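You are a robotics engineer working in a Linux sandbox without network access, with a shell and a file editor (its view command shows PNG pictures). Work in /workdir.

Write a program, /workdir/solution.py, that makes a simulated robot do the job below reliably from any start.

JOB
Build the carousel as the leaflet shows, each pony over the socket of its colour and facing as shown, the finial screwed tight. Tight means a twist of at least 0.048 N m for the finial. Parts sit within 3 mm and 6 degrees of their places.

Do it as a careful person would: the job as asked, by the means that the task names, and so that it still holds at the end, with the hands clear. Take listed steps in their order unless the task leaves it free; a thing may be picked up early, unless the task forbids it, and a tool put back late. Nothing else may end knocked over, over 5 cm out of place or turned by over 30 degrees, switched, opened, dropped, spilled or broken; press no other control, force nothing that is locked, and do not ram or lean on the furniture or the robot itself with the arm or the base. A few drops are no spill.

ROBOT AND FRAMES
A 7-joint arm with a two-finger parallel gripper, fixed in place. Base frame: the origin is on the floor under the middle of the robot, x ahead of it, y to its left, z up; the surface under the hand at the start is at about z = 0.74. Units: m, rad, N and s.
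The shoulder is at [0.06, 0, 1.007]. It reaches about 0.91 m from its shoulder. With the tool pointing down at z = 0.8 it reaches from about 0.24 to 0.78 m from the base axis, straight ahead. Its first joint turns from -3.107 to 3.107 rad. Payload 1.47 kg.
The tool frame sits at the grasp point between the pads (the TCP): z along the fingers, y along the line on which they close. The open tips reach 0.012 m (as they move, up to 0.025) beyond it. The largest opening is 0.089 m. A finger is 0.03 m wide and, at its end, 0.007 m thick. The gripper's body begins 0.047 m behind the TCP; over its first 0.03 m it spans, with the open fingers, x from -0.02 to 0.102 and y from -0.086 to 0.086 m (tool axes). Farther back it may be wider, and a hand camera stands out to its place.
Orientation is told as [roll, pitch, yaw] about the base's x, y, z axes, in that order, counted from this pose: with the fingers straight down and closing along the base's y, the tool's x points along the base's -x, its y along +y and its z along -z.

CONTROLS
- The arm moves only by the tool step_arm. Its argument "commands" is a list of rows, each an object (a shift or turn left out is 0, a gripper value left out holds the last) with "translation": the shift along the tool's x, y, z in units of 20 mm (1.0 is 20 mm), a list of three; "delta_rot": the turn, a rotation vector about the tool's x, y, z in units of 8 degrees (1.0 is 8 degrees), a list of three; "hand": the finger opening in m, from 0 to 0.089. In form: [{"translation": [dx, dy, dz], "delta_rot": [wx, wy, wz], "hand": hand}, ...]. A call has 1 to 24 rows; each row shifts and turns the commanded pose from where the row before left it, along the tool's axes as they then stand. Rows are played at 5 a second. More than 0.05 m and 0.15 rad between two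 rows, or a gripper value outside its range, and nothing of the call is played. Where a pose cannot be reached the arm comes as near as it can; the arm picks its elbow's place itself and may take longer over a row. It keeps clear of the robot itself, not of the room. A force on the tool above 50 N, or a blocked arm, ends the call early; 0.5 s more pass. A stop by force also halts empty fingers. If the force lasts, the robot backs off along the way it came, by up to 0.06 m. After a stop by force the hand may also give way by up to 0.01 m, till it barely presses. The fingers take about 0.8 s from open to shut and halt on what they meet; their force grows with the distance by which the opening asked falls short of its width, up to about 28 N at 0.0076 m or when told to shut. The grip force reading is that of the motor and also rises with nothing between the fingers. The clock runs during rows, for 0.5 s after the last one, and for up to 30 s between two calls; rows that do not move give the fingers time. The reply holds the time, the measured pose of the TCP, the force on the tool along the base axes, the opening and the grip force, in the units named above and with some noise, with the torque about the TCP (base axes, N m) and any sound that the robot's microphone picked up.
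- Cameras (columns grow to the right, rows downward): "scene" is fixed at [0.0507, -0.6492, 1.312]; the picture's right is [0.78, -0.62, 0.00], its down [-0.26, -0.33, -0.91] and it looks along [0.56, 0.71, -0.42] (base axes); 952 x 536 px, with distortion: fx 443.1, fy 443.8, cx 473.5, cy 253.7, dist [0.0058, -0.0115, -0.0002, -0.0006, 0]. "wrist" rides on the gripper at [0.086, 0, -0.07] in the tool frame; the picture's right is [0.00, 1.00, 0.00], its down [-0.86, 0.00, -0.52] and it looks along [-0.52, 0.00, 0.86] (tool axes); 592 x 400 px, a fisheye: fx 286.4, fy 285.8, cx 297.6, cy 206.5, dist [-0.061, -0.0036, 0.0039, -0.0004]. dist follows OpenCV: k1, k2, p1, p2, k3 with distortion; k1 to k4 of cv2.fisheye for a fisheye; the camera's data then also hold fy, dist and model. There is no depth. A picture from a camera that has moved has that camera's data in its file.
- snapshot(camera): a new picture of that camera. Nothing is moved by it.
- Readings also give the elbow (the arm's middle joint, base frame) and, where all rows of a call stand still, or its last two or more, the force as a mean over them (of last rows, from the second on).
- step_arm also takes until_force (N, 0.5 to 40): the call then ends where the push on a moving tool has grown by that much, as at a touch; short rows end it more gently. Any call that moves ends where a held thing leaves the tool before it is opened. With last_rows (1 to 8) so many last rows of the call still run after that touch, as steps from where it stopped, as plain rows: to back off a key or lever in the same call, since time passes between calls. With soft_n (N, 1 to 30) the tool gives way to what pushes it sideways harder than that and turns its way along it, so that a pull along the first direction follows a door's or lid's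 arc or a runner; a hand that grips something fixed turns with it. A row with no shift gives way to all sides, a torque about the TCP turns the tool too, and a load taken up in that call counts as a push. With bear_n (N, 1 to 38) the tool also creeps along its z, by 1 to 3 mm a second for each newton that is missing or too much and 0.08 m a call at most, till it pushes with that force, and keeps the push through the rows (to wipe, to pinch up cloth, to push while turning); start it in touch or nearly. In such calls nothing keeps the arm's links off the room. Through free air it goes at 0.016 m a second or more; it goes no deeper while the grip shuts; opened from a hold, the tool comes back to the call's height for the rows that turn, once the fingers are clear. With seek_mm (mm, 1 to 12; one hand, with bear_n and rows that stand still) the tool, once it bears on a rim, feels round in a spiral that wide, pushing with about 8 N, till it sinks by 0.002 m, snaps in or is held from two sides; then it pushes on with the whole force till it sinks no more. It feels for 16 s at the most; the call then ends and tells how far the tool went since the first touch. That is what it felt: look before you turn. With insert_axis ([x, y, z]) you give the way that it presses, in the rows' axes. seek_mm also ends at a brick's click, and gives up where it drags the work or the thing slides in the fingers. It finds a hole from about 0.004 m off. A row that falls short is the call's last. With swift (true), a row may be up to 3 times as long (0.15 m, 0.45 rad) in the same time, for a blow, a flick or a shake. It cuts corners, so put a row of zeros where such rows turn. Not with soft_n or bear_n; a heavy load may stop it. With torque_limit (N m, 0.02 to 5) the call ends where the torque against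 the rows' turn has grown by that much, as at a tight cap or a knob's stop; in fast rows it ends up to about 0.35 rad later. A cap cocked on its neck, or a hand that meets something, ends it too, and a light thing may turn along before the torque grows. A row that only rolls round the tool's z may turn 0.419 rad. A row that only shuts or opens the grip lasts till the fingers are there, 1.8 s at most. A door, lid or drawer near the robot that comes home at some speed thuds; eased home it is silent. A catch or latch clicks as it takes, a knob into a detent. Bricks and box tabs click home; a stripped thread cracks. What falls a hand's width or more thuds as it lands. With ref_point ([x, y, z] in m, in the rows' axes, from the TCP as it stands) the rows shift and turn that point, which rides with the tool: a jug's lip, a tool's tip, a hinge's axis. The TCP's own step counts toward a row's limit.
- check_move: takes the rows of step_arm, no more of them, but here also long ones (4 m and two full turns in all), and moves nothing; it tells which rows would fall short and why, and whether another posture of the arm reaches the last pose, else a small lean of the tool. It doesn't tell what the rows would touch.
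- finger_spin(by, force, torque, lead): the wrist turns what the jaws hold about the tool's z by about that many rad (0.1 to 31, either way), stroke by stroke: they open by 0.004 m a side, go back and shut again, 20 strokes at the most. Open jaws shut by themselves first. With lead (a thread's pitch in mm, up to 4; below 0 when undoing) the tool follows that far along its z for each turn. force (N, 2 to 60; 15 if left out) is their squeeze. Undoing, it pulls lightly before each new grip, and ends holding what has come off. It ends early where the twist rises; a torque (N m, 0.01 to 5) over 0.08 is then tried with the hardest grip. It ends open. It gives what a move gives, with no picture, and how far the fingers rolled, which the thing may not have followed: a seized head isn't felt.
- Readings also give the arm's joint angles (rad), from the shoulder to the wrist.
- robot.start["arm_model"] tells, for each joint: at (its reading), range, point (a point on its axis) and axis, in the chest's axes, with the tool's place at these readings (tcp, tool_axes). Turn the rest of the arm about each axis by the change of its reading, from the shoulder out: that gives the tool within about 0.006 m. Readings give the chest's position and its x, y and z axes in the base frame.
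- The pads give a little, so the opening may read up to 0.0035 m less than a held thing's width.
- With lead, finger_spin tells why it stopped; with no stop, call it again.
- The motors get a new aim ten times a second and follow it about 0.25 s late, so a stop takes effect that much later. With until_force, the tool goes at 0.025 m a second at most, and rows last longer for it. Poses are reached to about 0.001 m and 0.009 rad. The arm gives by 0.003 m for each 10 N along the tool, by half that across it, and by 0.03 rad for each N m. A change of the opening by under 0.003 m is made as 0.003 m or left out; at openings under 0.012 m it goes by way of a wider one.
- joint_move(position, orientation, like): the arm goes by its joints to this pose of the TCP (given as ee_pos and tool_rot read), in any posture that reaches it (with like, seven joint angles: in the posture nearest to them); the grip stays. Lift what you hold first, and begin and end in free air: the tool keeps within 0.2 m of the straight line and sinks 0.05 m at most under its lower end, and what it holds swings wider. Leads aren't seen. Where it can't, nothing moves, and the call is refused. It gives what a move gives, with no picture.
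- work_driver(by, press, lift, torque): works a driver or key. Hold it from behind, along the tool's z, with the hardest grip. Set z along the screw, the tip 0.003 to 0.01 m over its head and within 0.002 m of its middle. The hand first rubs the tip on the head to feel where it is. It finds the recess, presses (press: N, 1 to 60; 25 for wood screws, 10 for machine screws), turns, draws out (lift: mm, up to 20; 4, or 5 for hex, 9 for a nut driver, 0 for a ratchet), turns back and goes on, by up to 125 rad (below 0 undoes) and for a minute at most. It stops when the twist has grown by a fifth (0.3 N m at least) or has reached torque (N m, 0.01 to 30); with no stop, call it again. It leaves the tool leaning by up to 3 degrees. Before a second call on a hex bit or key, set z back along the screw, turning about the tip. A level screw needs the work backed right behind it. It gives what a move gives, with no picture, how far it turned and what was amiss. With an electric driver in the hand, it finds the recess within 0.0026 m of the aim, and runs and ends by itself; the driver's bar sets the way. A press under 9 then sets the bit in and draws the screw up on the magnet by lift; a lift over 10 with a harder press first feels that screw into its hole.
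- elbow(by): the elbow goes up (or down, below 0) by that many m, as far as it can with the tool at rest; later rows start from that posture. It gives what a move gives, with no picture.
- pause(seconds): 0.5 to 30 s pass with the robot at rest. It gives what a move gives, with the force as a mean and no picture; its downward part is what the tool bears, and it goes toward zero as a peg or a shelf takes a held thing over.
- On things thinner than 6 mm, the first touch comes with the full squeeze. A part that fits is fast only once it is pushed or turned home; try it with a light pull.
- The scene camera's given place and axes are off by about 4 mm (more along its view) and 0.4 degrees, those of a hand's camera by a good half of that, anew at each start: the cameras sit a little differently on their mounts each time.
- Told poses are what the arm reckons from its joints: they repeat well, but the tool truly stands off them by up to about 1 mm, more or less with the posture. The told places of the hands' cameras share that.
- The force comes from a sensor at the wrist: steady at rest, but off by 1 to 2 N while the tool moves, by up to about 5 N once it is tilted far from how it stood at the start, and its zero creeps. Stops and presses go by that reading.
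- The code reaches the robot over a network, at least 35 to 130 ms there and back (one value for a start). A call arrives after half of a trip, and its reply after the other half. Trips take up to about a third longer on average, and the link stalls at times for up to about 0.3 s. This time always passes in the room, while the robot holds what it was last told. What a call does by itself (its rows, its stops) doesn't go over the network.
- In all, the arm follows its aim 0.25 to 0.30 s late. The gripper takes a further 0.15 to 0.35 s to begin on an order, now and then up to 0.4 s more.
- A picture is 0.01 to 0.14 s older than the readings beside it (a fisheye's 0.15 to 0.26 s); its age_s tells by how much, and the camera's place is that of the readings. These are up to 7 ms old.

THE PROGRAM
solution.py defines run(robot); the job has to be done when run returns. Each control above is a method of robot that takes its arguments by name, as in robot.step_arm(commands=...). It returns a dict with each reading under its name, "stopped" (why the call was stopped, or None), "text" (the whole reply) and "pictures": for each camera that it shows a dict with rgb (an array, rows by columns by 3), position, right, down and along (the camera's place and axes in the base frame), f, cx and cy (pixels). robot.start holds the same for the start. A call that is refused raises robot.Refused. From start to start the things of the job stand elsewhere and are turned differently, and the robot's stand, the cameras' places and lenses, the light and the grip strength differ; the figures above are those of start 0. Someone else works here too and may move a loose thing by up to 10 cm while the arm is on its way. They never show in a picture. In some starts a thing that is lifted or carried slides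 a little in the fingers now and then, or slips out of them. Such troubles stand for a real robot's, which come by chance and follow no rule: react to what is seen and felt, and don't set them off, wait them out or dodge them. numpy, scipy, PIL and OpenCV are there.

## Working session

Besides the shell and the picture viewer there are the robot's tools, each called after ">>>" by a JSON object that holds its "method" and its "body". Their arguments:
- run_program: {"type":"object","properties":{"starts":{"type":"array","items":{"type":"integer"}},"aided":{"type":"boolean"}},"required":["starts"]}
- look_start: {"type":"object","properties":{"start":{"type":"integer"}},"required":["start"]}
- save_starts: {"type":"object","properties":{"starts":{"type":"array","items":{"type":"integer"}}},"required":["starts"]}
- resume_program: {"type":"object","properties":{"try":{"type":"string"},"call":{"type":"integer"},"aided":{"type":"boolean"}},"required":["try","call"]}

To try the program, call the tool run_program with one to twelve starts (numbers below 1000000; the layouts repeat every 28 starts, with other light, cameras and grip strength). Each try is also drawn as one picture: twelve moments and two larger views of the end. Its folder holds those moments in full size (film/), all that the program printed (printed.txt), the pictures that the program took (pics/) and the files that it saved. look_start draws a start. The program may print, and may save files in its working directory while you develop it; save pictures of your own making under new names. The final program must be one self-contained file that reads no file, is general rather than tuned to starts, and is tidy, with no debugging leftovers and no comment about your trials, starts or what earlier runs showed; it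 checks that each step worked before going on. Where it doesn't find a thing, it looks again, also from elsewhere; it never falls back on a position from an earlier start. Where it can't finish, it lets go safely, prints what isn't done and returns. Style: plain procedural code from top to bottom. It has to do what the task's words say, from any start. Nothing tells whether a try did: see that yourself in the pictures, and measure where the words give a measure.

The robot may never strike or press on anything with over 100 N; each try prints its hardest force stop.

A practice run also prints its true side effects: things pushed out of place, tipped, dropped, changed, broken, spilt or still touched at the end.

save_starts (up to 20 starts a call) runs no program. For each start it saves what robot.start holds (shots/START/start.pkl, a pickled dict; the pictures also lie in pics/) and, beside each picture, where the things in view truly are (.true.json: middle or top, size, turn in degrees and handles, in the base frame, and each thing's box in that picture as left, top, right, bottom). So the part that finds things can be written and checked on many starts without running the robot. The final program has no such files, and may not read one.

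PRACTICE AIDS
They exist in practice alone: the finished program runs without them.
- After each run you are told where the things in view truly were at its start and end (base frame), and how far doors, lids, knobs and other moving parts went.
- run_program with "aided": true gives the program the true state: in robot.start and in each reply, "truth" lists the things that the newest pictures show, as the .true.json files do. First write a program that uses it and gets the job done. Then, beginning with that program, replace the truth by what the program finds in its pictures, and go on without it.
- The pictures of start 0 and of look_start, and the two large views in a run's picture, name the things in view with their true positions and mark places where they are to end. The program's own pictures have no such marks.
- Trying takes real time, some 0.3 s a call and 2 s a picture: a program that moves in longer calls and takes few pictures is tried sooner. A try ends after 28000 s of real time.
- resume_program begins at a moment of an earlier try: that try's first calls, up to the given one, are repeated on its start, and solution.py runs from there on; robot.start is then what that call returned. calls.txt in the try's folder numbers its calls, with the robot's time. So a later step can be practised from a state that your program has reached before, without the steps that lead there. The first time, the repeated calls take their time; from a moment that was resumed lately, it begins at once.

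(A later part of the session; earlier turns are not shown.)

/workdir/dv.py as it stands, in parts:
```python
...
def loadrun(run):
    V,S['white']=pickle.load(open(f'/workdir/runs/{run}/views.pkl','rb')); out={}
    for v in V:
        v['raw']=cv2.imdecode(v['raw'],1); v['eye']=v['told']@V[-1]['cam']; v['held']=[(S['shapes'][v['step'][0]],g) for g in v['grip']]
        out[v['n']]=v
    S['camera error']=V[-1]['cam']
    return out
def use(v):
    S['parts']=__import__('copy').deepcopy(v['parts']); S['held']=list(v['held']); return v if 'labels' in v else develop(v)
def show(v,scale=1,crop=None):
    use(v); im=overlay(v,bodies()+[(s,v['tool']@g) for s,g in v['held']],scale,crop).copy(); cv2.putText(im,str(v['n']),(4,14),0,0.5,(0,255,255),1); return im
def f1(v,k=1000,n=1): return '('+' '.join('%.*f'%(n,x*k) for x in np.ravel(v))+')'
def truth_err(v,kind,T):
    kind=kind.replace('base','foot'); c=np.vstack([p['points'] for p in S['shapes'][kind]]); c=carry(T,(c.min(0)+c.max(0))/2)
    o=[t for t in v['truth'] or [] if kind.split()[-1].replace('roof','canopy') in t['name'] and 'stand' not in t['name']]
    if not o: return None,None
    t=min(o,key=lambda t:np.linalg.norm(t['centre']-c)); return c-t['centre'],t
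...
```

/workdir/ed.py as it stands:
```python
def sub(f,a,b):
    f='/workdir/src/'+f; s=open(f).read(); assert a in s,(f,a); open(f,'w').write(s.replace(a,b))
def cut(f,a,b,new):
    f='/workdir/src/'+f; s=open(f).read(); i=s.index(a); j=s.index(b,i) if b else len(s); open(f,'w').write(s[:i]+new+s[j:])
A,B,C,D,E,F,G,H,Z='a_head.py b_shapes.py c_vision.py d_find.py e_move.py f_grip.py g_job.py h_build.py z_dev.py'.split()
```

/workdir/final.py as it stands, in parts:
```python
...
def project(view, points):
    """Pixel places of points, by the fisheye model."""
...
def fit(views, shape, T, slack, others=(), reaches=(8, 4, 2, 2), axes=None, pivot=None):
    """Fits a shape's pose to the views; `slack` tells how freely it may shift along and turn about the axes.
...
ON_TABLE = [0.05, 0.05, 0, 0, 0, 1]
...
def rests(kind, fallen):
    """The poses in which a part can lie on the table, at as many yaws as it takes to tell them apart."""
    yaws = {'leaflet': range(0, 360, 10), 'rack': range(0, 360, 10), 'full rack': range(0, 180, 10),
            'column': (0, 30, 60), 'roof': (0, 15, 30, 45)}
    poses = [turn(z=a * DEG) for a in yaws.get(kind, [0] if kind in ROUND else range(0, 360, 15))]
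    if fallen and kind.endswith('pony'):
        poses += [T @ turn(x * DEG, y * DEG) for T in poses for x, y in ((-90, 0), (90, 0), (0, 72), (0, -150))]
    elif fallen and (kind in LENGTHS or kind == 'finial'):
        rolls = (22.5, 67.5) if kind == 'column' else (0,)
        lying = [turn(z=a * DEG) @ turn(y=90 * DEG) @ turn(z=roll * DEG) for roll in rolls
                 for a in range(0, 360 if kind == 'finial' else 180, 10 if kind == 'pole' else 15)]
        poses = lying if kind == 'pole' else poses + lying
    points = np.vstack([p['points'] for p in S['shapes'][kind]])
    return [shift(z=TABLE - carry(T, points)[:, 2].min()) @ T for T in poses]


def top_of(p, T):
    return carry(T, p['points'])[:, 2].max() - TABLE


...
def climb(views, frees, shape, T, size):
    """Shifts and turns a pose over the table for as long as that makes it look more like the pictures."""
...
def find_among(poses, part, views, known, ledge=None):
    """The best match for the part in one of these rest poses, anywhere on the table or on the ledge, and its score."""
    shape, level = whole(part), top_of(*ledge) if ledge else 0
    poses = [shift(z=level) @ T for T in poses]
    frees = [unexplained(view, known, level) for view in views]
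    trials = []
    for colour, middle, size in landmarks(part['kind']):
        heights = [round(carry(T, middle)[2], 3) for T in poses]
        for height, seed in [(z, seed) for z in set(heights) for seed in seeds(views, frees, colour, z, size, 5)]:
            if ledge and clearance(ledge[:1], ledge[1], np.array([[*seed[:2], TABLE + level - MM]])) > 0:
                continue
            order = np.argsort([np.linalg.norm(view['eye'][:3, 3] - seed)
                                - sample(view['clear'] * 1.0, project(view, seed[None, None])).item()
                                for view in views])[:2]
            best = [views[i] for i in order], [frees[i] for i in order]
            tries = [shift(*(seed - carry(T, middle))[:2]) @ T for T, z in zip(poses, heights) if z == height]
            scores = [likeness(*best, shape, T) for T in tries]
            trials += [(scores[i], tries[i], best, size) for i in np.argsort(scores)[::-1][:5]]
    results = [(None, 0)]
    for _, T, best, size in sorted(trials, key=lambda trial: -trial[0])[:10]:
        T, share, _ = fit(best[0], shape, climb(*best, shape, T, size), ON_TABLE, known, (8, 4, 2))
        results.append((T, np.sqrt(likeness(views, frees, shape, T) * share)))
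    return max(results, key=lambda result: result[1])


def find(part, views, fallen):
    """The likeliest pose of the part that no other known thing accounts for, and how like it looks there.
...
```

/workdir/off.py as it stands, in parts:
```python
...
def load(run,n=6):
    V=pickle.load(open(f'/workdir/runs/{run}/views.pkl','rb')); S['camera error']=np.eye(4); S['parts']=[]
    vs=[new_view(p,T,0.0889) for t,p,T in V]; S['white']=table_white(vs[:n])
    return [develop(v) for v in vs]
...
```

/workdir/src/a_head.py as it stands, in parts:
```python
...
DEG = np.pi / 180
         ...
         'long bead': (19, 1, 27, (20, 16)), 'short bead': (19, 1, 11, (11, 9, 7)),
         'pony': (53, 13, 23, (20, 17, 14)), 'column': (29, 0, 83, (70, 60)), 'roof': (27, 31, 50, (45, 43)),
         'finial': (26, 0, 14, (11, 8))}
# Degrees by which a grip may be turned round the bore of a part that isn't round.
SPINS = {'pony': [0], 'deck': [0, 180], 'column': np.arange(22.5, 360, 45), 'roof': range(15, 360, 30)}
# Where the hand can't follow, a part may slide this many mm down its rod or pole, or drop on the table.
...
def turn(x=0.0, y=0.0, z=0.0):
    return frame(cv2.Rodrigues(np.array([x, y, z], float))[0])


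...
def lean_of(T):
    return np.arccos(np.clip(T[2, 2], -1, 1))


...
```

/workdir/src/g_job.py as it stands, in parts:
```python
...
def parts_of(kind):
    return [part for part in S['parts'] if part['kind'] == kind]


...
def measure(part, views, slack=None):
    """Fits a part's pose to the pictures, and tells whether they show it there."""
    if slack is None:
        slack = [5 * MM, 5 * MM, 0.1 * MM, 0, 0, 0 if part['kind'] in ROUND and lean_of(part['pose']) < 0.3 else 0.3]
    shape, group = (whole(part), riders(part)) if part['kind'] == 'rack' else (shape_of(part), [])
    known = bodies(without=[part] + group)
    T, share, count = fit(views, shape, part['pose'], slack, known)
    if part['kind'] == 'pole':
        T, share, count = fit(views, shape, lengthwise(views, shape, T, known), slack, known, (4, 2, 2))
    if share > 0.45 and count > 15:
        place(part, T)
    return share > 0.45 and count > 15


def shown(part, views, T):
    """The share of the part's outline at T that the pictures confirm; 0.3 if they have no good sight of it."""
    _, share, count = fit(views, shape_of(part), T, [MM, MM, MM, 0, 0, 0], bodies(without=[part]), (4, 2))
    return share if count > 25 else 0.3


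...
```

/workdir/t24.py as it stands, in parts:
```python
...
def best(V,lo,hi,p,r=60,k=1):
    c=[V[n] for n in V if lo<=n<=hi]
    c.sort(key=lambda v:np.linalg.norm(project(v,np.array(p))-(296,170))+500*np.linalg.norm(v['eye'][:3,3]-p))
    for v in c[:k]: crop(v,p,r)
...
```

```bash
cd /workdir && cat src/h_*.py
```

```text
# ---------------------------------------------------------------- handling

def grasp(part, plan):
    """Looks at the part from close by, and shuts the fingers on it."""
    part['pose'] = plan['pose']
    set_fingers(plan['open'])
    views = []
    if plan['take'][2, 0] < -0.2:
        views.append(look_at(part['pose'][:3, 3], 0.2, yaw_of(plan['take']), (15, 0, 30)))
    travel(shift(z=RISE) @ plan['take'])
    views.append(look())
    if not measure(part.get('on') or part, views) or shown(part, views[-1:], part['pose']) < 0.15:
        T, score = find(part, views, True)
        part.update(pose=T if score > 0.5 else None, on=None)
        raise RuntimeError('it is not where it was')
    take = part['pose'] @ back(plan['pose']) @ plan['take']
    if follow([stand_off(take, 0.04, plan['width'])]) and not follow([take], 5 * MM, until_force=6):
        follow([shift(z=0.7 * MM) @ S['aim']])
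    if np.linalg.norm(S['aim'][:3, 3] - take[:3, 3]) > 3.5 * MM:
        raise RuntimeError('the hand met something')
    set_fingers(0)
    if abs(S['opening'] - plan['width'] + MM) > 4 * MM:
        set_fingers(plan['width'] + RELEASE)
        follow([stand_off(take, 0.04, plan['width'])], 0.02)
        raise RuntimeError('the fingers missed it')
    grip = back(S['tool']) @ part['pose'] @ plan['tipped']
    grip[1, 3] = (back(take) @ part['pose'] @ plan['tipped'])[1, 3]
    S.update({'held': [(shape_of(part), grip)], 'in hand': part, 'width': S['opening']})
    part.update(pose=None, on=None)


def pick(part, plan):
    grasp(part, plan)
    take = S['aim']
    if not (follow([shift(z=0.02) @ take], 5 * MM) and follow([shift(z=RISE) @ take])):
        raise RuntimeError('it does not come free')


def check_hold(view):
    """Measures how the part lies in the fingers, and tells how far it has slid down in them."""
    shape, grip = S['held'][0]
    kind, T = S['in hand']['kind'], view['tool'] @ grip
    across = unit(np.cross(view['tool'][:3, 1], T[:3, 2]))
    axes = np.column_stack([across, np.cross(T[:3, 2], across), T[:3, 2]])
    spin = {'deck': 0.1, 'column': 0.05, 'roof': 0.05}.get(kind, 0.002)
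    swing = 0.002 if kind in ROUND else 0.02
    slack = [0.7 * MM, 0.3 * MM, MM, 0.004, swing, spin]
    pads = carry(view['tool'], np.array([0, 0, 0.015]))
    best = -1
    for sunk in range(0, 22, 3) if kind != 'ring' else (0,):
        slid, share, _ = fit([view], shape, shift(z=-sunk * MM) @ T, slack, bodies(), (14, 8, 4, 2, 2), axes, pads)
        if share - 0.15 * bool(sunk) > best:
            best, S['held'] = share - 0.15 * bool(sunk), [(shape, back(view['tool']) @ slid)]
    return T[2, 3] - (view['tool'] @ S['held'][0][1])[2, 3]


def let_go(rise):
    """Opens the fingers and lifts the hand off."""
    S['held'] = []
    set_fingers(S['width'] + MM + RELEASE)
    away = stand_off(S['aim'], 0.04, S['width'])
    follow([away, shift(z=max(S['aim'][2, 3] + rise - away[2, 3], 0)) @ away], 0.02)


def awkward(part, spots):
    """How badly a part would lie at these spots: too near or far, close to other things, or near the table's edge."""
    gaps = cdist(spots, room(without=[part])[::3, :2]).min(1) - max(p['radius'] for p in shape_of(part))
    outside = (spots @ S['ground'][:, :2].T + S['ground'][:, 2]).max(1)
    reach = np.abs(np.linalg.norm(spots - SHOULDER[:2], axis=1) - 0.48)
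    costs = reach + 5 * (np.maximum(0.08 - gaps, 0) + np.maximum(outside, 0) + np.maximum(reach - 0.17, 0))
    return costs, (gaps > 0.02) & (outside < 0.02)


def free_spots(part):
    """Places among the parts on the table that are free and easy to reach, the best first."""
    r, a = (v.ravel() for v in np.meshgrid(np.arange(0.34, 0.66, 0.02), np.arange(-60, 120, 3) * DEG))
    spots = SHOULDER[:2] + np.column_stack([r * np.cos(a), r * np.sin(a)])
    costs, free = awkward(part, spots)
    start = S['aim'] if part['pose'] is None else part['pose']
    best = []
    for i in np.argsort(costs + 0.2 * np.linalg.norm(spots - start[:2, 3], axis=1)):
        if len(best) < 3 and free[i] and all(np.linalg.norm(spots[i] - other) > 0.07 for other in best):
            best.append(spots[i])
    return best


def put_down(seat, drop=0):
    """Sets the held part on the table, or lets it go just above."""
    travel(shift(z=0.03) @ seat @ back(S['held'][0][1]))
    check_hold(look())
    follow([shift(z=0 if drop else -6 * MM) @ seat @ back(S['held'][0][1])], 1.6 * MM, until_force=3)
    let_go(RISE)
    S['in hand']['pose'] = shift(z=-drop) @ seat


def on_its_back(part):
    return family(part['kind']) == 'pony' and lean_of(part['pose']) > 120 * DEG


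def moves(part, P, spots):
    """Grips that take a part from P to one of the spots: first those that set it upright, then the others."""
    lying = shift(-P[0, 3], -P[1, 3], -height_of(shape_of(part), P)) @ P
    around = [turn(z=a * DEG) for a in range(0, 360, 30)]
    standing = [shift(z=TABLE) @ T for T in (around[:1] if part['kind'] in ROUND else around)]
    poses = [] if part['kind'] == 'pole' else [standing]
    if lean_of(P) > 20 * DEG:
        poses.append([T @ lying for T in around])
    for seats in ([shift(*spot) @ T for T in turned] for turned in poses for spot in spots):
        while seats and (plan := choose_grip(part, P, seats, RISE, False)):
            yield plan
            del seats[plan['choice']]


def stage(part, serves=lambda T: True):
    """Moves a part to a free place, if possible to one that serves for what comes next. False if it can't."""
    plans = moves(part, part['pose'], free_spots(part))
    first = None if on_its_back(part) else next(plans, None)
    if first:
        plan = next((plan for plan in chain([first], plans) if serves(shift(z=-plan['slide']) @ plan['rest'])), first)
        pick(part, plan)
        put_down(plan['rest'], plan['slide'])
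    return bool(first)


def strokes(part):
    """Where the fingertips could start to push the part into the open, which way and how far; the best first."""
    shape, P, points = shape_of(part), part['pose'], room(without=[part])
    skin = np.vstack([carry(P, p['skin']) for p in shape])
    middle, low = skin.mean(0), skin[:, 2].min()
    height = low + (24 if on_its_back(part) else 3) * MM
    found = []
    for way, length in product(np.array(lathe([(1, 0)], 36)), STROKES):
        if min(clearance(shape, shift(*way * length * t) @ P, points) for t in (0.2, 0.45, 0.7, 1)) < -2 * MM:
            continue
        cost = awkward(part, (middle + way * length)[None, :2])[0][0] - on_its_back(part) * abs(way @ P[:3, 1])
        across = np.cross((0, 0, 1), way)
        along, aside = (skin - middle) @ way, (skin - middle) @ across
        for offset in (0, 0.7 * aside.min(), 0.7 * aside.max(), aside.min() - 4 * MM, aside.max() + 4 * MM):
            start = middle + offset * across + (along[np.abs(aside - offset) < 18 * MM].min() - 14 * MM) * way
            found.append((cost + 3 * abs(offset) - 5 * length, (*start[:2], height), way, length + 7 * MM))
    return [stroke[1:] for stroke in sorted(found, key=lambda stroke: stroke[0])]


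def rake(part):
    """Pushes a part with the shut fingertips to where it can be gripped. False if there is no room for that."""
    points, others = room(), room(without=[part])
    for start, way, length in strokes(part):
        poses = [shift(*start) @ aim(yaw * DEG, tilt * DEG) @ shift(13 * MM * np.sign(tilt), 0, -finger_reach(0))
                 for yaw in range(0, 360, 20) for tilt in (0, 20, 40, -20)]
        poses = [T for T in poses if (abs(T[:3, 1] @ way) > 0.5 or T[:3, 2] @ way < -0.3)
                 and hand_gap(hand_shape(0), shift(*way * length) @ T, others) > MARGIN]
        i = stance(poses, RISE, 0, (0,), points, AMPLE)[1] if poses else None
        stroke = [] if i is None else between(poses[i], shift(*way * length) @ poses[i], 0.01)
        if stroke and inverse(stroke)[1].max() < 1 and all(hand_gap(hand_shape(0), T, others) > MARGIN for T in stroke):
            set_fingers(0)
            travel(shift(z=RISE) @ poses[i])
            follow([poses[i]], 5 * MM, until_force=5)
            follow([shift(*way * length) @ S['aim']], 3 * MM, until_force=5)
            follow([shift(*-way * 4 * MM) @ S['aim'], shift(*-way * 4 * MM + (0, 0, RISE)) @ S['aim']], 0.02)
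            part['pose'] = None
            return True
    return False


def make_room(part):
    """Gets a part that can't be gripped into the open, or else takes its nearest loose neighbour away."""
    if rake(part):
        raise RuntimeError('it had to be pushed into the open')
    skin = np.vstack([carry(part['pose'], p['skin']) for p in shape_of(part)])
    loose = [(clearance(shape_of(other), other['pose'], skin), i) for i, other in enumerate(S['parts'])
             if other is not part and other['pose'] is not None and not other.get('on')
             and family(other['kind']) in GRIPS]
    if not any(stage(S['parts'][i]) for gap, i in sorted(loose) if gap < 0.03):
        raise RuntimeError('there is no way to take it')


def free_hand():
    """Gets the hand empty and into free air, whatever it was doing."""
    for _ in range(10):
        higher = raised(S['aim'], S['aim'][2, 3] + 0.02)
        if leeway(S['aim'], room()) > 0.012 or not follow([higher], 5 * MM, until_force=10):
            break
    if S['held']:
        part, grip = S['in hand'], S['held'][0][1]
        rest = rests(part['kind'], part['kind'] == 'pole')[0]
        rolls = range(0, 360, 15) if part['kind'] == 'pole' else [0]
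        seats = [shift(*spot) @ turn(z=yaw * DEG) @ rest @ turn(z=roll * DEG)
                 for spot, yaw, roll in product(free_spots(part), range(0, 360, 30), rolls)]
        i = stance([seat @ back(grip) for seat in seats], RISE, S['width'], (RELEASE,), room(), AMPLE)[1]
        if i is None:
            let_go(RISE)
        else:
            put_down(seats[i])


# ---------------------------------------------------------------- assembling

def mounted(kind, socket):
    return next((part for part in S['parts'] if part.get('step') == (kind, socket)), None)


def seat_of(kind, socket):
    """Where a part sits when it is mounted, and where it first meets the rod, the socket or the pole."""
    base = S['base']['pose']
    if kind == 'deck':
        base = base @ turn(z=bearing(base[:3, 3]) + DECK_YAW - yaw_of(base))
    if socket is None:
        return base @ shift(z=ON_ROD[kind] * MM), base @ shift(z=ROD_TOP * MM)
    base = base @ turn(z=socket * 90 * DEG) @ shift(SOCKET_RADIUS * MM) @ turn(z=90 * DEG)
    if kind == 'pole':
        return base @ shift(z=SOCKET_FLOOR * MM), base @ shift(z=SOCKET_TOP * MM)
    top = frame(base[:3, :3], carry(mounted('pole', socket)['pose'], np.array([0, 0, LENGTHS['pole'] * MM])))
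    if family(kind) == 'pony':
        return base @ shift(z=(SOCKET_TOP + LENGTHS[SOCKETS[socket][2]] - BELLY) * MM), top @ shift(z=-BELLY * MM)
    return base @ shift(z=SOCKET_TOP * MM), top


def tool_for(seat, plan):
    """The tool pose near the planned one that puts the held part on the seat."""
    grip = S['held'][0][1]
    if family(S['in hand']['kind']) != 'pony':
        seat = seat @ turn(z=yaw_of(back(seat) @ plan['goal'] @ grip))
    return seat @ back(grip)


def sight_pole(socket):
    """Looks at a mounted pole from two sides, to tell where its top is."""
    outward = yaw_of(S['base']['pose']) + socket * 90 * DEG
    point = carry(seat_of('pole', socket)[0], np.array([0, 0, 0.07]))
    sides = sorted((outward - 45 * DEG, outward + 45 * DEG), key=lambda yaw: abs(wrap(yaw - yaw_of(S['aim']))))
    views = [look_at(point, 0.19, yaw, (-10, 0, 15)) for yaw in sides]
    if not measure(S['base'], views):
        raise RuntimeError('the carousel is not where it was')
    measure_pole(mounted('pole', socket), seat_of('pole', socket)[0], views)


def carry_low():
    """Brings the held part toward the carousel as close above the table as the other things allow."""
    shape, grip = S['held'][0]
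    toward = S['base']['pose'][:2, 3] - (S['aim'] @ grip)[:2, 3]
    distance = np.linalg.norm(toward) - 0.17 - max(p['radius'] for p in shape)
    start, points = shift(z=0.02) @ S['aim'], room()
    way = [shift(*unit(toward) * along) @ start for along in np.arange(0, distance, 0.015)]
    way = list(takewhile(lambda T: leeway(T, points) > 0.02 and inverse([T])[1][0] < 0.9
                         and forearm_clear(inverse([T])[0], points), way))
    if len(way) > 2 and not follow([start, way[-1]]):
        raise RuntimeError('the arm was stopped on its way')


def line_up(kind, socket, plan):
    """Brings the held part over its way in, and measures both of them there."""
    travel(shift(z=HOVER) @ tool_for(seat_of(kind, socket)[1], plan))
    view = look()
    if check_hold(view) > 5 * MM and kind != 'pole':
        raise RuntimeError('it has slid in the fingers')
    if shown(S['base'], [view], S['base']['pose']) < 0.15:
        raise RuntimeError('the carousel is not where it was')
    measure(S['base'], [view], [0.3 * MM, 0.3 * MM, 0.1 * MM, 0, 0, 0.01 * (S['base']['kind'] == 'base')])


def thread(kind, socket, plan):
    """Feels for the way in, first at the entry and then in rings round it; gives the offset that worked."""
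    on_pole = socket is not None and kind != 'pole'
    rings = ((0, 2), (2, 6)) if on_pole else ((0, 1), (2.2, 6), (4.4, 11))
    for radius, angle in [(r * MM, a * 2 * np.pi / count) for r, count in rings for a in range(count)]:
        aside = shift(radius * np.cos(angle), radius * np.sin(angle))
        entry = aside @ tool_for(seat_of(kind, socket)[1], plan)
        follow([shift(z=S['aim'][2, 3] - entry[2, 3]) @ entry])
        follow([shift(z=-9 * MM) @ entry], 1.6 * MM, until_force=3)
        if S['aim'][2, 3] < entry[2, 3] - 5.5 * MM:
            return aside
        follow([shift(z=(HOVER if on_pole else 5 * MM)) @ S['aim']])
        if on_pole:
            sight_pole(socket)
            line_up(kind, socket, plan)
    raise RuntimeError('it finds no way in')


def lower(kind, goal):
    """Lowers a threaded part to the goal; the parts that would drag the light foot along are not pressed."""
    if goal[2, 3] + 4 * MM > S['aim'][2, 3] or follow([shift(z=4 * MM) @ goal], 5 * MM, until_force=8):
        follow([shift(z=(0.5 if kind in ('ring', 'deck') else -3) * MM) @ goal], 1.2 * MM, until_force=3)


def straighten(socket):
    """Takes a pole by its top and sets it upright, if its pony has left it leaning in the socket's play."""
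    pole = mounted('pole', socket)
    for _ in range(3):
        sight_pole(socket)
        seat = seat_of('pole', socket)[0]
        plan = lean_of(pole['pose']) > 1.8 * DEG and choose_grip(pole, pole['pose'], [seat], RISE, True)
        if not plan:
            return
        set_fingers(plan['open'])
        travel(shift(z=RISE) @ plan['take'])
        if follow([plan['take']], 5 * MM, until_force=4):
            set_fingers(0)
            follow([seat @ back(pole['pose']) @ plan['take']], MM)
            set_fingers(plan['open'])
        follow([shift(z=RISE) @ S['aim']], 0.02)


def screw_down(seat):
    """Turns the finial, which stands on the rod between the fingers, till it stops twice at the twist asked for."""
    S['held'] = []
    stops = 0
    for _ in range(14):
        reply = S['robot'].finger_spin(by=2 * np.pi, force=15, torque=TWIST, lead=PITCH)
        heard(reply)
        stops = stops + 1 if 'torque asked' in (reply.get('stopped') or '') else 0
        S['aim'] = S['tool']
        follow([shift(z=max(S['tool'][2, 3] - seat[2, 3], 0)) @ seat])
        if stops > 1:
            break
    S['tight'] = stops > 1
    follow([shift(z=RISE) @ S['aim']], 0.02)


def confirm(part, kind, socket):
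    """Looks from up to three sides whether the part is on its seat, and notes it as mounted if it sits right."""
    base, shape = S['base'], shape_of(part)
    side = yaw_of(S['tool']) if socket is None else yaw_of(base['pose']) + socket * 90 * DEG
    for turned in (0, 70, -70):
        part['pose'] = seat_of(kind, socket)[0]
        view = look_at(carry(part['pose'], shape[0]['centre']), 0.22, side + turned * DEG, (-10, 5, 20))
        part['pose'] = None
        measure(base, [view])
        seat = seat_of(kind, socket)[0]
        if kind == 'pole':
            T, share, count = seat, measure_pole(part, seat, [view]), 100
        else:
            poses = [seat @ shift(z=-TABLE + rise * MM) @ T for T in rests(kind, False)
                     for rise in ((0, 4, 8) if kind == 'finial' else (0,))]
            T = max(poses, key=lambda T: likeness([view], [view['clear']], shape, T))
            slack = [0.4 * MM, 0.4 * MM, 2 * MM, 0.005, 0.005, 0 if kind in ROUND else 0.3]
            T, share, count = fit([view], shape, T, slack, bodies())
        off = back(seat) @ T
        if count > 15 and share > 0.4 and np.linalg.norm(off[:3, 3]) < (10 if kind == 'finial' else 3) * MM:
            part['pose'] = seat @ shift(z=off[2, 3] * (kind == 'finial')) @ turn(z=yaw_of(off))
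            if kind == 'deck':
                base.update(kind='base', pose=part['pose'] @ shift(z=-ON_ROD['deck'] * MM))
                part['pose'] = None
            right = {'pony': abs(yaw_of(off)) < 4 * DEG, 'finial': S['tight'] and off[2, 3] < 2.5 * MM}
            if right.get(family(kind), True):
                part.update(step=(kind, socket), on=base)
            return True
    part['pose'] = None
    return False


def plan_for(spare, seat, lift):
    """One of the spare parts and a grip that takes it to the seat; the part is first moved if there is none."""
    def serves(T):
        if part['kind'] == 'pole' or lean_of(T) < 20 * DEG:
            return choose_grip(part, T, [seat], lift, True)
        standing = [shift(*T[:2, 3], TABLE) @ turn(z=a * DEG) for a in range(0, 360, 30)]
        return choose_grip(part, T, standing, RISE, False)

    for _ in range(5):
        for part in spare:
            plan = choose_grip(part, part['pose'], [seat], lift, True)
            if plan:
                return part, plan
        spare = spare[1:] + spare[:1]
        part = spare[0]
        if not stage(part, serves):
            make_room(part)
    raise RuntimeError('there is no grip that serves')


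def mount(kind, socket):
    """Fetches a part and puts it on; one that is already on its rod or pole is only turned."""
    spare = [part for part in parts_of(kind) if 'step' not in part and part['pose'] is not None]
    if not spare:
        raise RuntimeError('it is nowhere to be seen')
    if socket is not None and kind != 'pole':
        sight_pole(socket)
    seat, entry = seat_of(kind, socket)
    threaded = np.linalg.norm(spare[0]['pose'][:3, 3] - seat[:3, 3]) < 12 * MM
    part, plan = plan_for(spare, seat, entry[2, 3] - seat[2, 3] + HOVER)
    if threaded:
        grasp(part, plan)
    else:
        pick(part, plan)
        carry_low()
        line_up(kind, socket, plan)
    if kind == 'finial':
        seat, entry = (tool_for(T, plan) for T in seat_of(kind, socket))
        if not threaded:
            follow([shift(z=S['aim'][2, 3] - entry[2, 3]) @ entry])
            follow([shift(z=-8 * MM) @ entry], MM, until_force=2)
        screw_down(seat)
    else:
        aside = np.eye(4) if threaded else thread(kind, socket, plan)
        lower(kind, aside @ shift(z=plan['slide']) @ tool_for(seat_of(kind, socket)[0], plan))
        let_go(entry[2, 3] + HOVER + 0.01 - (S['aim'] @ S['held'][0][1])[2, 3])
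    if family(kind) == 'pony':
        part['pose'] = seat_of(kind, socket)[0]
        straighten(socket)
    if not confirm(part, kind, socket):
        raise RuntimeError('it is not on its seat')


def recover(kind, socket):
    """Frees the hand and finds out how things stand now; a missing part may be on its seat after all."""
    def on_its_seat():
        lost = [part for part in parts_of(kind) if part['pose'] is None and 'step' not in part]
        return lost and confirm(lost[0], kind, socket)

    free_hand()
    if np.linalg.norm(S['aim'][:2, 3] - seat_of(kind, socket)[0][:2, 3]) > 0.08:
        restock()
        on_its_seat()
    elif not on_its_seat():
        restock()


def attempt(name, work, *step):
    """Does a piece of work, and tells whether it went without a setback."""
    try:
        work(*step)
    except (RuntimeError, S['robot'].Refused) as trouble:
        print(f'{name}: {trouble}')
        return False
    return True


def run(robot):
    S.update({'robot': robot, 'hands': {}, 'held': [], 'parts': [], 'shapes': part_shapes(),
              'camera error': np.eye(4), 'tight': False})
    heard(robot.start)
    S['aim'] = S['tool']
    if not any(attempt('taking stock', take_stock) for _ in range(3)):
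        print('Nothing is built: the parts were not found.')
        return
    for i, (kind, socket) in enumerate(STEPS):
        for _ in range(ATTEMPTS):
            if not mounted(kind, socket) and not attempt(kind, mount, kind, socket):
                attempt(kind, recover, kind, socket)
        if not mounted(kind, socket):
            attempt('letting go', free_hand)
            print('Not mounted:', ', '.join(name for name, _ in STEPS[i:]))
            return
    print('The carousel is built and the finial is tight.')
```

```bash
cd /workdir && cat off.py; cat t27.py; cat src/z_dev.py; grep -n "column" runs/020_start29/log.txt | tail -30
```

```text
import pickle, sys, time, glob, os
for f in ('a_head','b_shapes','c_vision','d_find','e_move','f_grip'): exec(compile(open(f'/workdir/src/{f}.py').read(),f,'exec'))
import lib
from mont import mont
np.set_printoptions(suppress=True,precision=2,linewidth=200)
S.update(hands={},held=[],parts=[],shapes=part_shapes()); S['camera error']=np.eye(4)
PAL=np.array([(128,128,128),(0,0,255),(255,0,0),(0,200,0),(0,255,255),(200,100,255),(160,0,120),(60,130,190),(0,0,0),(255,255,255),(30,30,30)],np.uint8)
def load(run,n=6):
    V=pickle.load(open(f'/workdir/runs/{run}/views.pkl','rb')); S['camera error']=np.eye(4); S['parts']=[]
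    vs=[new_view(p,T,0.0889) for t,p,T in V]; S['white']=table_white(vs[:n])
    return [develop(v) for v in vs]
def overlay(view,items,scale=2,crop=None):
    im=cv2.resize(np.clip(view['rgb']*1.3,0,255).astype(np.uint8)[:,:,::-1],None,fx=scale,fy=scale,interpolation=cv2.INTER_CUBIC)
    for i,(shape,T) in enumerate(items):
        at,n,c=outline(view,shape,T,items[:i]+items[i+1:]+hand_bodies(view,False))
        if not len(at): continue
        off=borders(view,at,n,c,3)
        for u,o in zip(project(view,at),off):
            cv2.circle(im,tuple(np.round(((u+.5)*scale-.5)*16).astype(int)),12,(0,255,0) if abs(o)<0.7 else (0,200,255) if abs(o)<1.5 else (0,0,255) if np.isfinite(o) else (255,0,255),-1,cv2.LINE_AA,4)
    return im if crop is None else im[crop[1]*scale:crop[3]*scale,crop[0]*scale:crop[2]*scale]
exec(open('dv.py').read())
for run,n,kind in [('019_start27',546,'short bead'),('019_start26',652,'short bead'),('019_start3',543,'short bead'),('019_start27',822,'short bead'),('019_start27',1012,'purple pony')]:
    V=loadrun(run); v=use(V[n]); part=min((p for p in S['parts'] if p['kind']==kind and 'step' not in p and p['pose'] is not None),key=lambda p:np.linalg.norm(p['pose'][:3,3]-v['tool'][:3,3]))
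    T,s=find(part,[v],True); e,t=truth_err(v,kind,T); print(run,n,'%.2f'%s,'%.0f'%(lean_of(T)/DEG),t and (f1(e),t['tilt']))
for run,n in [('018_start19',349),('018_start24',168),('018_start18',200),('018_start18',137),('018_start23',132)]:
    V=loadrun(run); g=[use(V[k]) for k in V if n<=k<n+24][:7]; part=[p for p in S['parts'] if p['kind']=='pole' and p['pose'] is None and 'step' not in p][0]
    T,s=find(part,g,True); part['pose']=T; g.sort(key=lambda v:np.linalg.norm(v['eye'][:3,3]-T[:3,3])); T2,s2=propped(part,g[:3]); e,t=truth_err(g[0],'pole',T2)
    print(run,n,'%.2f %.2f'%(resemblance(part,g[:3],T),s2),'%.0f'%(lean_of(T2)/DEG),t and (f1(e),t['tilt']))


# ================================================================ DEV
import copy, pickle, time, traceback, os
LOG = None; VIEWS = []; TRUTH = {}; LAST = {}; PREV = {}
def log(*a):
    print(*a, file=LOG); LOG.flush()
def print_(*a): log('!!! #%d' % S['robot'].n, *a)
def f1(v, k=1000, n=1): return '(' + ' '.join('%.*f' % (n, x * k) for x in np.ravel(v)) + ')'
class Spy:
    def __init__(s, r): s.r = r; s.start = r.start; s.n = 0; s.Refused = r.Refused
    def __getattr__(s, name):
        def call(**kw):
            s.n += 1
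            r = getattr(s.r, name)(**kw)
            if r.get('truth') is not None and name == 'snapshot': TRUTH['now'] = r['truth']
            if name not in ('snapshot', 'check_move') and (r.get('stopped') or name in ('finger_spin',) or VERBOSE):
                T = frame(Rotation.from_euler('xyz', r['tool_rot']).as_matrix() * [-1, 1, -1], r['ee_pos'])
                log('  #%d' % s.n, name[:4], len(kw.get('commands', [])), kw.get('until_force', ''), 'at', f1(T[:3, 3], n=0), 'e', f1(T[:3, 3] - S['aim'][:3, 3]), 'F', f1(r['ft_force'], 1), 'w %.1f' % (r['grip_width'] * 1000), r.get('fingers rolled', ''), short(r.get('stopped')))
            for line in r['text'].splitlines():
                if 'heard' in line.lower(): log('  #%d SOUND' % s.n, line[:100])
            return r
        return call
VERBOSE = False
SEEN = set()
def short(t):
    if not t: return ''
    k = ''.join(c for c in t if not c.isdigit()); new = k not in SEEN; SEEN.add(k)
    return t[:100] if new else t[:30]
def near_truth(kind, T):
    kind = kind.replace('base', 'foot'); c = np.vstack([p['points'] for p in S['shapes'][kind]]); c = carry(T, (c.min(0) + c.max(0)) / 2)
    o = [t for t in TRUTH.get('now', []) if kind.split()[-1].replace('roof', 'canopy') in t['name'] and 'stand' not in t['name']]
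    if not o: return ''
    t = min(o, key=lambda t: np.linalg.norm(t['centre'] - c))
    return 'err' + f1(c - t['centre']) + ' tilt %s/%.1f' % (t['tilt'], lean_of(T) / DEG) + (' dyaw %.0f' % (wrap(yaw_of(T) - t['yaw'] * DEG) / DEG) if 'pony' in kind else '')
def wrapfn(name, after=None, before=None):
    f = globals()[name]
    def g(*a, **k):
        c = before(*a, **k) if before else None
        r = f(*a, **k)
        if after: after(r, c, *a, **k)
        return r
    globals()[name] = g
def _look(v, c):
    VIEWS.append({**{k: v[k] for k in ('raw', 'told', 'tool', 'opening', 'focal', 'middle', 'dist')}, 'n': S['robot'].n, 'step': LAST.get('step'),
                  'grip': [g for _, g in S['held']], 'parts': copy.deepcopy(S['parts']), 'truth': TRUTH.get('now'), 'cam': S['camera error']})
wrapfn('look', _look)
def _fit(r, c, views, shape, T, *a, **k):
    LAST['fit'] = r; LAST.setdefault('fits', []).append(r[1])
    if LAST.get('confirm') and shape is LAST['confirm'][1] and LAST['confirm'][0] != 'pole':
        log('  #%d confirm %.2f %d' % (S['robot'].n, *r[1:]), 'd', f1(r[0][:3, 3] - T[:3, 3]), 'yaw %.1f' % (yaw_of(back(seat_of(*LAST['step'])[0]) @ r[0]) / DEG), near_truth(LAST['confirm'][0], r[0]))
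wrapfn('fit', _fit)
wrapfn('confirm', lambda *a: LAST.update(confirm=None), lambda part, *a: LAST.update(confirm=(part['kind'], shape_of(part))))
wrapfn('measure', lambda r, c, part, views, *a, **k: len(views) < 5 and log('  #%d measure' % S['robot'].n, part['kind'], r, '%.2f %d' % LAST['fit'][1:], 'd', f1(LAST['fit'][0][:3, 3] - c[:3, 3]), '%.1f' % (wrap(yaw_of(LAST['fit'][0]) - yaw_of(c)) / DEG), near_truth(part['kind'], LAST['fit'][0])), lambda part, *a, **k: part['pose'])
wrapfn('check_hold', lambda r, c, view: log('  #%d hold' % S['robot'].n, '%.2f/%.2f %d' % (LAST['fits'][0], max(LAST['fits']), LAST['fit'][2]), 'd', f1(S['held'][0][1][:3, 3] - c[:3, 3]), f1(spin_of(S['held'][0][1] @ back(c)), 1 / DEG), 'w %.1f' % (S['opening'] * 1000), near_truth(S['in hand']['kind'], view['tool'] @ S['held'][0][1])), lambda *a: (LAST.update(fits=[]), S['held'][0][1])[1])
wrapfn('choose_grip', lambda r, c, part, P, seats, lift, final: P is part['pose'] and (final or r) and log('  plan' if final else '  stageplan', 'none' if r is None else 'tilt %.0f slide %.0f org %s j7 %s' % (np.arcsin(r['goal'][2, 0]) / DEG, r['slide'] * 1000, f1((back(r['take']) @ r['pose'])[:3, 3], n=0), f1(inverse([r['take'], r['goal']])[0][:, 6], 1)), '%.1fs' % (time.time() - c)), lambda *a: time.time())
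wrapfn('rake', lambda r, c, part: log('  #%d rake' % S['robot'].n, part['kind'], r, f1(c[:3, 3], n=0), f1(S['aim'][:3, 3], n=0)), lambda part: part['pose'])
wrapfn('carry_low', lambda r, c: log('  low %.0f' % (1000 * np.linalg.norm(S['aim'][:2, 3] - c[:2, 3]))), lambda: S['aim'])
wrapfn('look_closer', lambda r, c, part: log('  closer', part['kind'], 'none' if part['pose'] is None else near_truth(part['kind'], part['pose']), LAST['stock'][-2:]))
wrapfn('calibrate', lambda *a: log('cam', f1(S['camera error'][:3, 3]), f1(spin_of(S['camera error']))))
wrapfn('find', lambda r, c, part, *a, **k: LAST.setdefault('stock', []).append('%s %.2f' % (part['kind'][:7], r[1]) + ('' if r[0] is None or not LAST.get('step') else f1(r[0][:3, 3], n=0) + '%.0f' % (lean_of(r[0]) / DEG))))
wrapfn('resemblance', lambda r, c, part, *a, **k: LAST.setdefault('stock', []).append('~%s %.2f' % (part['kind'][:6], r)))
wrapfn('search', lambda *a: log('  #%d search' % S['robot'].n, ' | '.join(LAST.pop('stock', []))))
def _state(*a):
    LAST['step'] = a; log('STEP', *a, '#%d' % S['robot'].n, 't=%.0f real=%.0f' % (S['now']['clock'], time.time() - LAST['t0']))
    pickle.dump({k: S[k] for k in ('parts', 'base', 'camera error', 'white', 'aim', 'ground', 'held', 'tight')}, open('state_%d.pkl' % S['robot'].n, 'wb'))
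wrapfn('mount', None, _state)
wrapfn('recover', None, _state)
_attempt = attempt
def attempt(name, work, *step):
    def g(*a):
        try: return work(*a)
        except (RuntimeError, S['robot'].Refused) as e:
            log('!!! #%d' % S['robot'].n, name, str(e)[:200]); raise
    return _attempt(name, g, *step)
wrapfn('measure_pole', lambda r, c, pole, seat, views: log('  #%d pole %.2f' % (S['robot'].n, r), near_truth('pole', pole['pose'])))
_run = run
def run(robot):
    global LOG
    LOG = open('log.txt', 'w'); LAST['t0'] = time.time()
    try:
        _run(Spy(robot))
        if 'extra' in globals(): extra()
    except Exception:
        log(traceback.format_exc()[-700:])
    log('END t=%.0f real=%.0f' % (S['now']['clock'], time.time() - LAST['t0']), 'mounted', sum('step' in p for p in S['parts']))
    for v in VIEWS: v['raw'] = cv2.imencode('.png', v['raw'])[1] if KEEP else None
    pickle.dump((VIEWS, S.get('white')), open('views.pkl', 'wb'))
KEEP = True
319:STEP column None #1379 t=2600 real=1750
321:  #1388 measure column False 0.20 416 d (0.7 0.5 -0.0) 0.1 err(-0.8 -4.6 -0.7) tilt 90/90.0
322:!!! #1388 column it is not where it was
323:STEP column None #1388 t=2614 real=1758
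324:  closer column err(11.2 -7.7 -0.6) tilt 90/90.0 ['column 0.56(188 630 754)90', 'column 0.41(202 626 754)90']
325:  #1426 search column 0.38(109 645 754)90 | ~base 0.59 | base 0.58(384 350 740)0 | ~roof 0.79 | ~rack 0.93 | rack 0.93(680 284 740)0 | ~finial 0.83 | column 0.56(188 630 754)90 | column 0.41(202 626 754)90
327:STEP column None #1426 t=2687 real=1801
329:  #1435 measure column False 0.15 413 d (-0.1 0.8 0.0) 0.1 err(11.1 -6.8 -0.6) tilt 90/90.0
330:!!! #1435 column it is not where it was
331:STEP column None #1435 t=2700 real=1810
332:  closer column err(-2.0 -5.1 -0.6) tilt 90/90.0 ['column 0.51(188 630 754)90', 'column 0.49(107 645 754)90']
333:  #1473 search column 0.36(108 646 754)90 | ~base 0.59 | base 0.58(384 350 740)0 | ~roof 0.79 | ~rack 0.93 | rack 0.93(680 284 740)0 | ~finial 0.85 | column 0.51(188 630 754)90 | column 0.49(107 645 754)90
335:STEP column None #1473 t=2774 real=1853
337:  #1482 measure column False 0.21 418 d (0.9 0.5 -0.0) 0.1 err(-1.0 -4.5 -0.7) tilt 90/90.0
338:!!! #1482 column it is not where it was
339:STEP column None #1482 t=2788 real=1861
340:  closer column err(-1.8 -4.9 -0.6) tilt 90/90.0 ['column 0.50(188 630 754)90', 'column 0.48(107 645 754)90']
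341:  #1520 search column 0.36(108 645 754)90 | ~base 0.59 | base 0.58(384 350 740)0 | ~roof 0.79 | ~rack 0.94 | rack 0.94(680 284 740)0 | ~finial 0.85 | column 0.50(188 630 754)90 | column 0.48(107 645 754)90
343:STEP column None #1520 t=2862 real=1903
345:  #1529 measure column False 0.20 418 d (1.2 0.6 -0.0) -0.2 err(-0.7 -4.4 -0.7) tilt 90/90.0
346:!!! #1529 column it is not where it was
347:STEP column None #1529 t=2875 real=1911
348:  closer column err(-2.0 -5.1 -0.6) tilt 90/90.0 ['column 0.55(188 630 754)90', 'column 0.50(107 645 754)90']
349:  #1567 search column 0.38(109 645 754)90 | ~base 0.59 | base 0.59(384 350 740)0 | ~roof 0.79 | ~rack 0.94 | rack 0.93(680 284 740)0 | ~finial 0.84 | column 0.55(188 630 754)90 | column 0.50(107 645 754)90
351:STEP column None #1567 t=2947 real=1956
353:  #1576 measure column False 0.20 416 d (0.7 0.5 -0.0) 0.2 err(-1.3 -4.5 -0.7) tilt 90/90.0
354:!!! #1576 column it is not where it was
355:STEP column None #1576 t=2962 real=1965
356:  closer column err(-2.1 -5.2 -0.6) tilt 90/90.0 ['column 0.50(188 630 754)90', 'column 0.49(189 629 754)90']
357:  #1614 search column 0.38(108 645 754)90 | ~base 0.59 | base 0.59(384 350 740)0 | ~roof 0.80 | ~rack 0.93 | rack 0.93(680 284 740)0 | ~finial 0.86 | column 0.50(188 630 754)90 | column 0.49(189 629 754)90
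```

```bash
cd /workdir && cat > t28.py <<'E'
exec(open('dv.py').read())
V=loadrun('020_start29'); ks=[k for k in V if 1455<=k<=1482]; print(ks)
ims=[]
for k in ks[-5:]:
    v=use(V[k]); t=[t for t in v['truth'] if 'column' in t['name']]
    if not t: continue
    t=t[0]; print(k,t)
    uv=project(v,np.array(t['centre'])).astype(int); 
    crop=(max(uv[0]-70,0),max(uv[1]-70,0),max(uv[0]-70,0)+140,max(uv[1]-70,0)+140)
    im=show(v,3,crop); ims.append(cv2.resize(im,(420,420)))
cv2.imwrite('v/a.png',np.hstack(ims[:4]))
E
python3 t28.py
```

```text
[1456, 1460, 1465, 1469, 1473, 1478, 1482]
1465 {'name': 'striped column', 'centre': [0.15, 0.642, 0.755], 'size': [0.031, 0.031, 0.083], 'yaw': -101.0, 'tilt': 90, 'foot_top_z': [0.739, 0.771]}
1469 {'name': 'striped column', 'centre': [0.15, 0.642, 0.755], 'size': [0.031, 0.031, 0.083], 'yaw': -101.0, 'tilt': 90, 'foot_top_z': [0.739, 0.771]}
1473 {'name': 'striped column', 'centre': [0.15, 0.642, 0.755], 'size': [0.031, 0.031, 0.083], 'yaw': -101.0, 'tilt': 90, 'foot_top_z': [0.739, 0.771]}
1478 {'name': 'striped column', 'centre': [0.15, 0.642, 0.755], 'size': [0.031, 0.031, 0.083], 'yaw': -101.0, 'tilt': 90, 'foot_top_z': [0.739, 0.771]}
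1482 {'name': 'striped column', 'centre': [0.15, 0.642, 0.755], 'size': [0.031, 0.031, 0.083], 'yaw': -101.0, 'tilt': 90, 'foot_top_z': [0.739, 0.771]}
```

View /workdir/v/a.png

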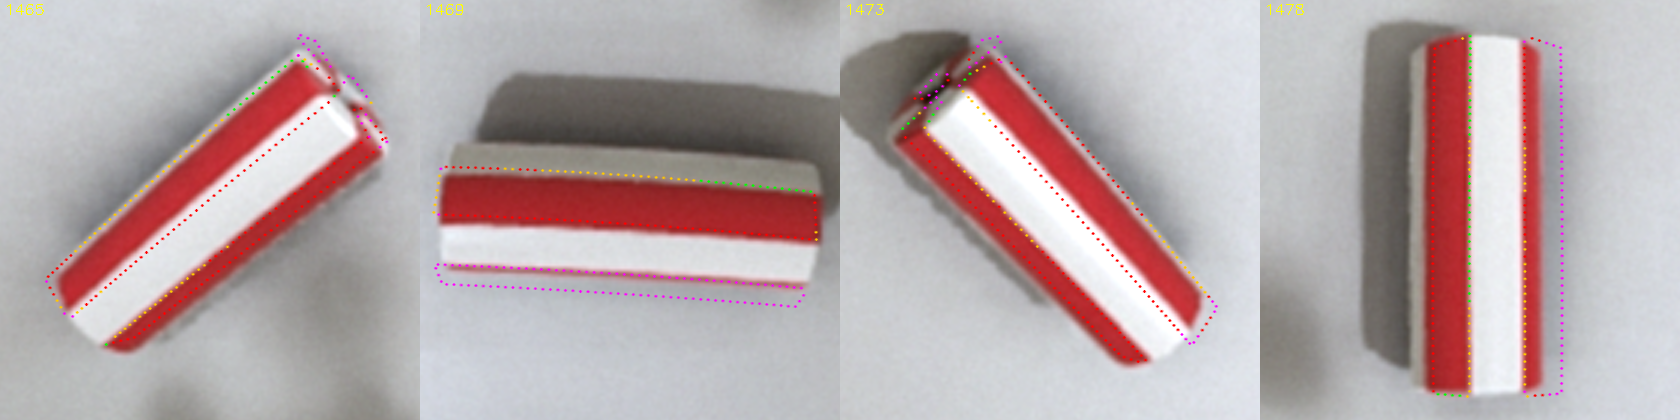

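```bash
cd /workdir && cat > t29.py <<'E'
import pickle,glob
for f in sorted(glob.glob('runs/0[12]*/views.pkl')):
    try: V=pickle.load(open(f,'rb'))[0]
    except Exception as e: continue
    seen=set()
    for v in V:
        if not isinstance(v,dict): break
        for t in v.get('truth') or []:
            if 'column' in t['name'] and t['tilt']>45 and t['centre'][2]<0.79:
                k=(tuple(t['centre']),tuple(t['foot_top_z']))
                if k not in seen: seen.add(k); print(f[5:-10],v['n'],t['centre'],t['foot_top_z'],t['tilt'],t['yaw'])
E
python3 t29.py; grep -h -B1 -A3 "STEP column" runs/016*/log.txt | grep hold | head; grep -h -A6 "STEP column" runs/016*/log.txt | grep hold | head
```

```text
014_start13 277 [0.406, 0.434, 0.755] [0.736, 0.774] 90 -79.0
014_start13 324 [0.473, 0.409, 0.781] [0.74, 0.823] 180 -68.0
014_start4 308 [0.532, 0.29, 0.755] [0.734, 0.777] 90 -13.0
017_start17 980 [0.671, 0.162, 0.755] [0.734, 0.776] 90 -34.0
017_start17 1016 [0.557, -0.152, 0.785] [0.764, 0.806] 90 -94.0
017_start17 1024 [0.559, -0.146, 0.755] [0.733, 0.776] 90 -94.0
017_start17 1082 [0.517, -0.149, 0.781] [0.74, 0.823] 180 -72.0
019_start27 1631 [0.62, 0.535, 0.755] [0.734, 0.776] 90 -18.0
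020_start29 1158 [0.15, 0.642, 0.755] [0.739, 0.771] 90 -101.0
020_start32 1098 [0.464, 0.35, 0.755] [0.736, 0.775] 90 80.0
  #617 hold 0.83/0.86 204 d (-2.0 0.2 2.2) (0.1 -0.3 0.0) w 30.4 err(-0.2 -0.3 -1.9) tilt 0/0.3
  #575 hold 0.81/0.85 106 d (-2.6 0.2 0.5) (0.3 -0.6 0.1) w 30.4 err(0.6 -0.2 -1.5) tilt 1/0.7
  #688 hold 0.82/0.86 102 d (0.7 0.8 1.1) (-0.2 0.7 0.5) w 30.3 err(-0.7 -1.7 -1.1) tilt 1/0.8
  #588 hold 0.83/0.83 120 d (0.6 0.3 -0.6) (-0.1 0.3 0.2) w 30.4 err(-0.3 1.0 1.1) tilt 0/0.2
  #567 hold 0.78/0.80 138 d (-1.3 0.4 1.5) (0.1 -0.3 0.0) w 30.4 err(-0.2 -0.0 -2.1) tilt 0/0.4
  #529 hold 0.83/0.87 138 d (-1.5 0.6 -0.1) (1.5 0.1 -3.7) w 30.0 err(1.3 -0.6 0.2) tilt 0/0.2
  #617 hold 0.83/0.86 204 d (-2.0 0.2 2.2) (0.1 -0.3 0.0) w 30.4 err(-0.2 -0.3 -1.9) tilt 0/0.3
  #575 hold 0.81/0.85 106 d (-2.6 0.2 0.5) (0.3 -0.6 0.1) w 30.4 err(0.6 -0.2 -1.5) tilt 1/0.7
  #688 hold 0.82/0.86 102 d (0.7 0.8 1.1) (-0.2 0.7 0.5) w 30.3 err(-0.7 -1.7 -1.1) tilt 1/0.8
  #588 hold 0.83/0.83 120 d (0.6 0.3 -0.6) (-0.1 0.3 0.2) w 30.4 err(-0.3 1.0 1.1) tilt 0/0.2
  #567 hold 0.78/0.80 138 d (-1.3 0.4 1.5) (0.1 -0.3 0.0) w 30.4 err(-0.2 -0.0 -2.1) tilt 0/0.4
  #529 hold 0.83/0.87 138 d (-1.5 0.6 -0.1) (1.5 0.1 -3.7) w 30.0 err(1.3 -0.6 0.2) tilt 0/0.2
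```

```bash
cd /workdir && cp -r src src_020 && python3 - <<'E'
exec(open('ed.py').read())
sub(A,"'column': (29, 0, 83","'column': (31, 0, 83")
sub(A,"'deck': [0, 180], 'column': np.arange(22.5, 360, 45), 'roof'","'deck': [0, 180], 'roof'")
sub(D,"rolls = (22.5, 67.5) if kind == 'column' else (0,)","rolls = range(0, 90, 15) if kind == 'column' else (0,)")
sub(D,'''def top_of(p, T):''','''def fit_resting(kind, views, shape, T, slack, known, reaches=(8, 4, 2, 2)):
    """Fits a part that rests on something; a lying column may also have rolled, which its stripes show."""
    roll = 0.3 if kind == 'column' and lean_of(T) > 45 * DEG else 0
    axes = turn(z=np.arctan2(T[1, 2], T[0, 2]))[:3, :3]
    return fit(views, shape, T, np.add(slack, [0, 0, 0, roll, 0, 0]), known, reaches, axes)


def top_of(p, T):''')
sub(D,"        T, share, _ = fit(best[0], shape, climb(*best, shape, T, size), ON_TABLE, known, (8, 4, 2))","        T, share, _ = fit_resting(part['kind'], best[0], shape, climb(*best, shape, T, size), ON_TABLE, known, (8, 4, 2))")
sub(G,"T, share, count = fit(views, shape, part['pose'], slack, known)","T, share, count = fit_resting(part['kind'], views, shape, part['pose'], slack, known)")
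E
cat > t30.py <<'E'
exec(open('dv.py').read())
for run,n0 in [('020_start29',1158),('020_start29',1440),('014_start13',277),('014_start4',308),('017_start17',980),('017_start17',1024),('019_start27',1631),('020_start32',1098)]:
    try: V=loadrun(run)
    except Exception as e: print(run,e); continue
    ks=[k for k in V if n0<=k<n0+60 and any('column' in t['name'] and t['tilt']==90 and t['centre'][2]<0.76 for t in V[k]['truth'] or []) and not V[k]['grip']]
    if not ks: continue
    t=[t for t in V[ks[0]]['truth'] if 'column' in t['name']][0]
    ks=[k for k in ks if any(u['centre']==t['centre'] for u in V[k]['truth'])]
    ks.sort(key=lambda k:np.linalg.norm(V[k]['eye'][:3,3]-t['centre']))
    for g in (ks[-4:],ks[:3]):
        g=[use(V[k]) for k in g]; part=parts_of('column')[0]; t0=time.time()
        T,s=find(part,g,True)
        if T is None: print(run,'none'); continue
        e,_=truth_err(g[0],'column',T); part['pose']=T; c=[use(V[ks[0]])]; part=parts_of('column')[0]; part['pose']=T
        ok=measure(part,c); print(run,[v['n'] for v in g],'%.2f'%s,f1(e),'%.0f'%(lean_of(T)/DEG),ok,f1(truth_err(g[0],'column',part['pose'])[0]),'shown %.2f'%shown(part,c,part['pose']),'%.1fs'%(time.time()-t0))
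E
python3 t30.py
```

```text
020_start29 none
020_start29 [1200, 1187, 1196] 0.76 (0.1 -0.3 0.7) 90 True (0.2 -1.0 0.6) shown 0.64 1.0s
020_start29 none
020_start29 [1482, 1469, 1473] 0.78 (-1.0 -0.4 0.1) 90 True (-1.1 -0.5 0.1) shown 0.67 0.9s
014_start13 none
014_start13 [306, 302, 289] 0.74 (-0.6 0.3 -0.3) 90 True (-0.7 0.7 -0.3) shown 0.92 1.0s
014_start4 none
014_start4 [338, 334, 320] 0.85 (-0.3 0.3 0.3) 90 True (-0.5 0.3 0.3) shown 0.91 1.0s
017_start17 [984, 996, 980, 1000] 0.49 (8.4 -3.6 0.2) 90 False (8.4 -3.6 0.2) shown 0.36 0.9s
017_start17 [1006, 988, 992] 0.81 (1.0 1.0 0.5) 89 True (1.1 0.9 0.5) shown 0.92 1.0s
017_start17 [1032, 1044, 1048, 1052] 0.66 (0.5 2.5 1.1) 89 True (1.3 0.3 1.1) shown 0.90 0.9s
017_start17 [1063, 1028, 1059] 0.89 (0.2 0.4 -0.4) 91 True (-0.0 0.3 -0.4) shown 0.94 1.0s
019_start27 none
019_start27 [1661, 1657, 1643] 0.76 (-0.5 -0.3 0.0) 90 True (-1.0 -0.3 -0.0) shown 0.89 1.0s
020_start32 [1106, 1118, 1102, 1098] 0.77 (1.0 0.1 -0.6) 92 True (-2.5 0.6 -0.7) shown 0.84 1.0s
020_start32 [1140, 1123, 1131] 0.86 (0.2 0.2 -0.0) 90 True (0.1 0.1 -0.1) shown 0.89 1.1s
```

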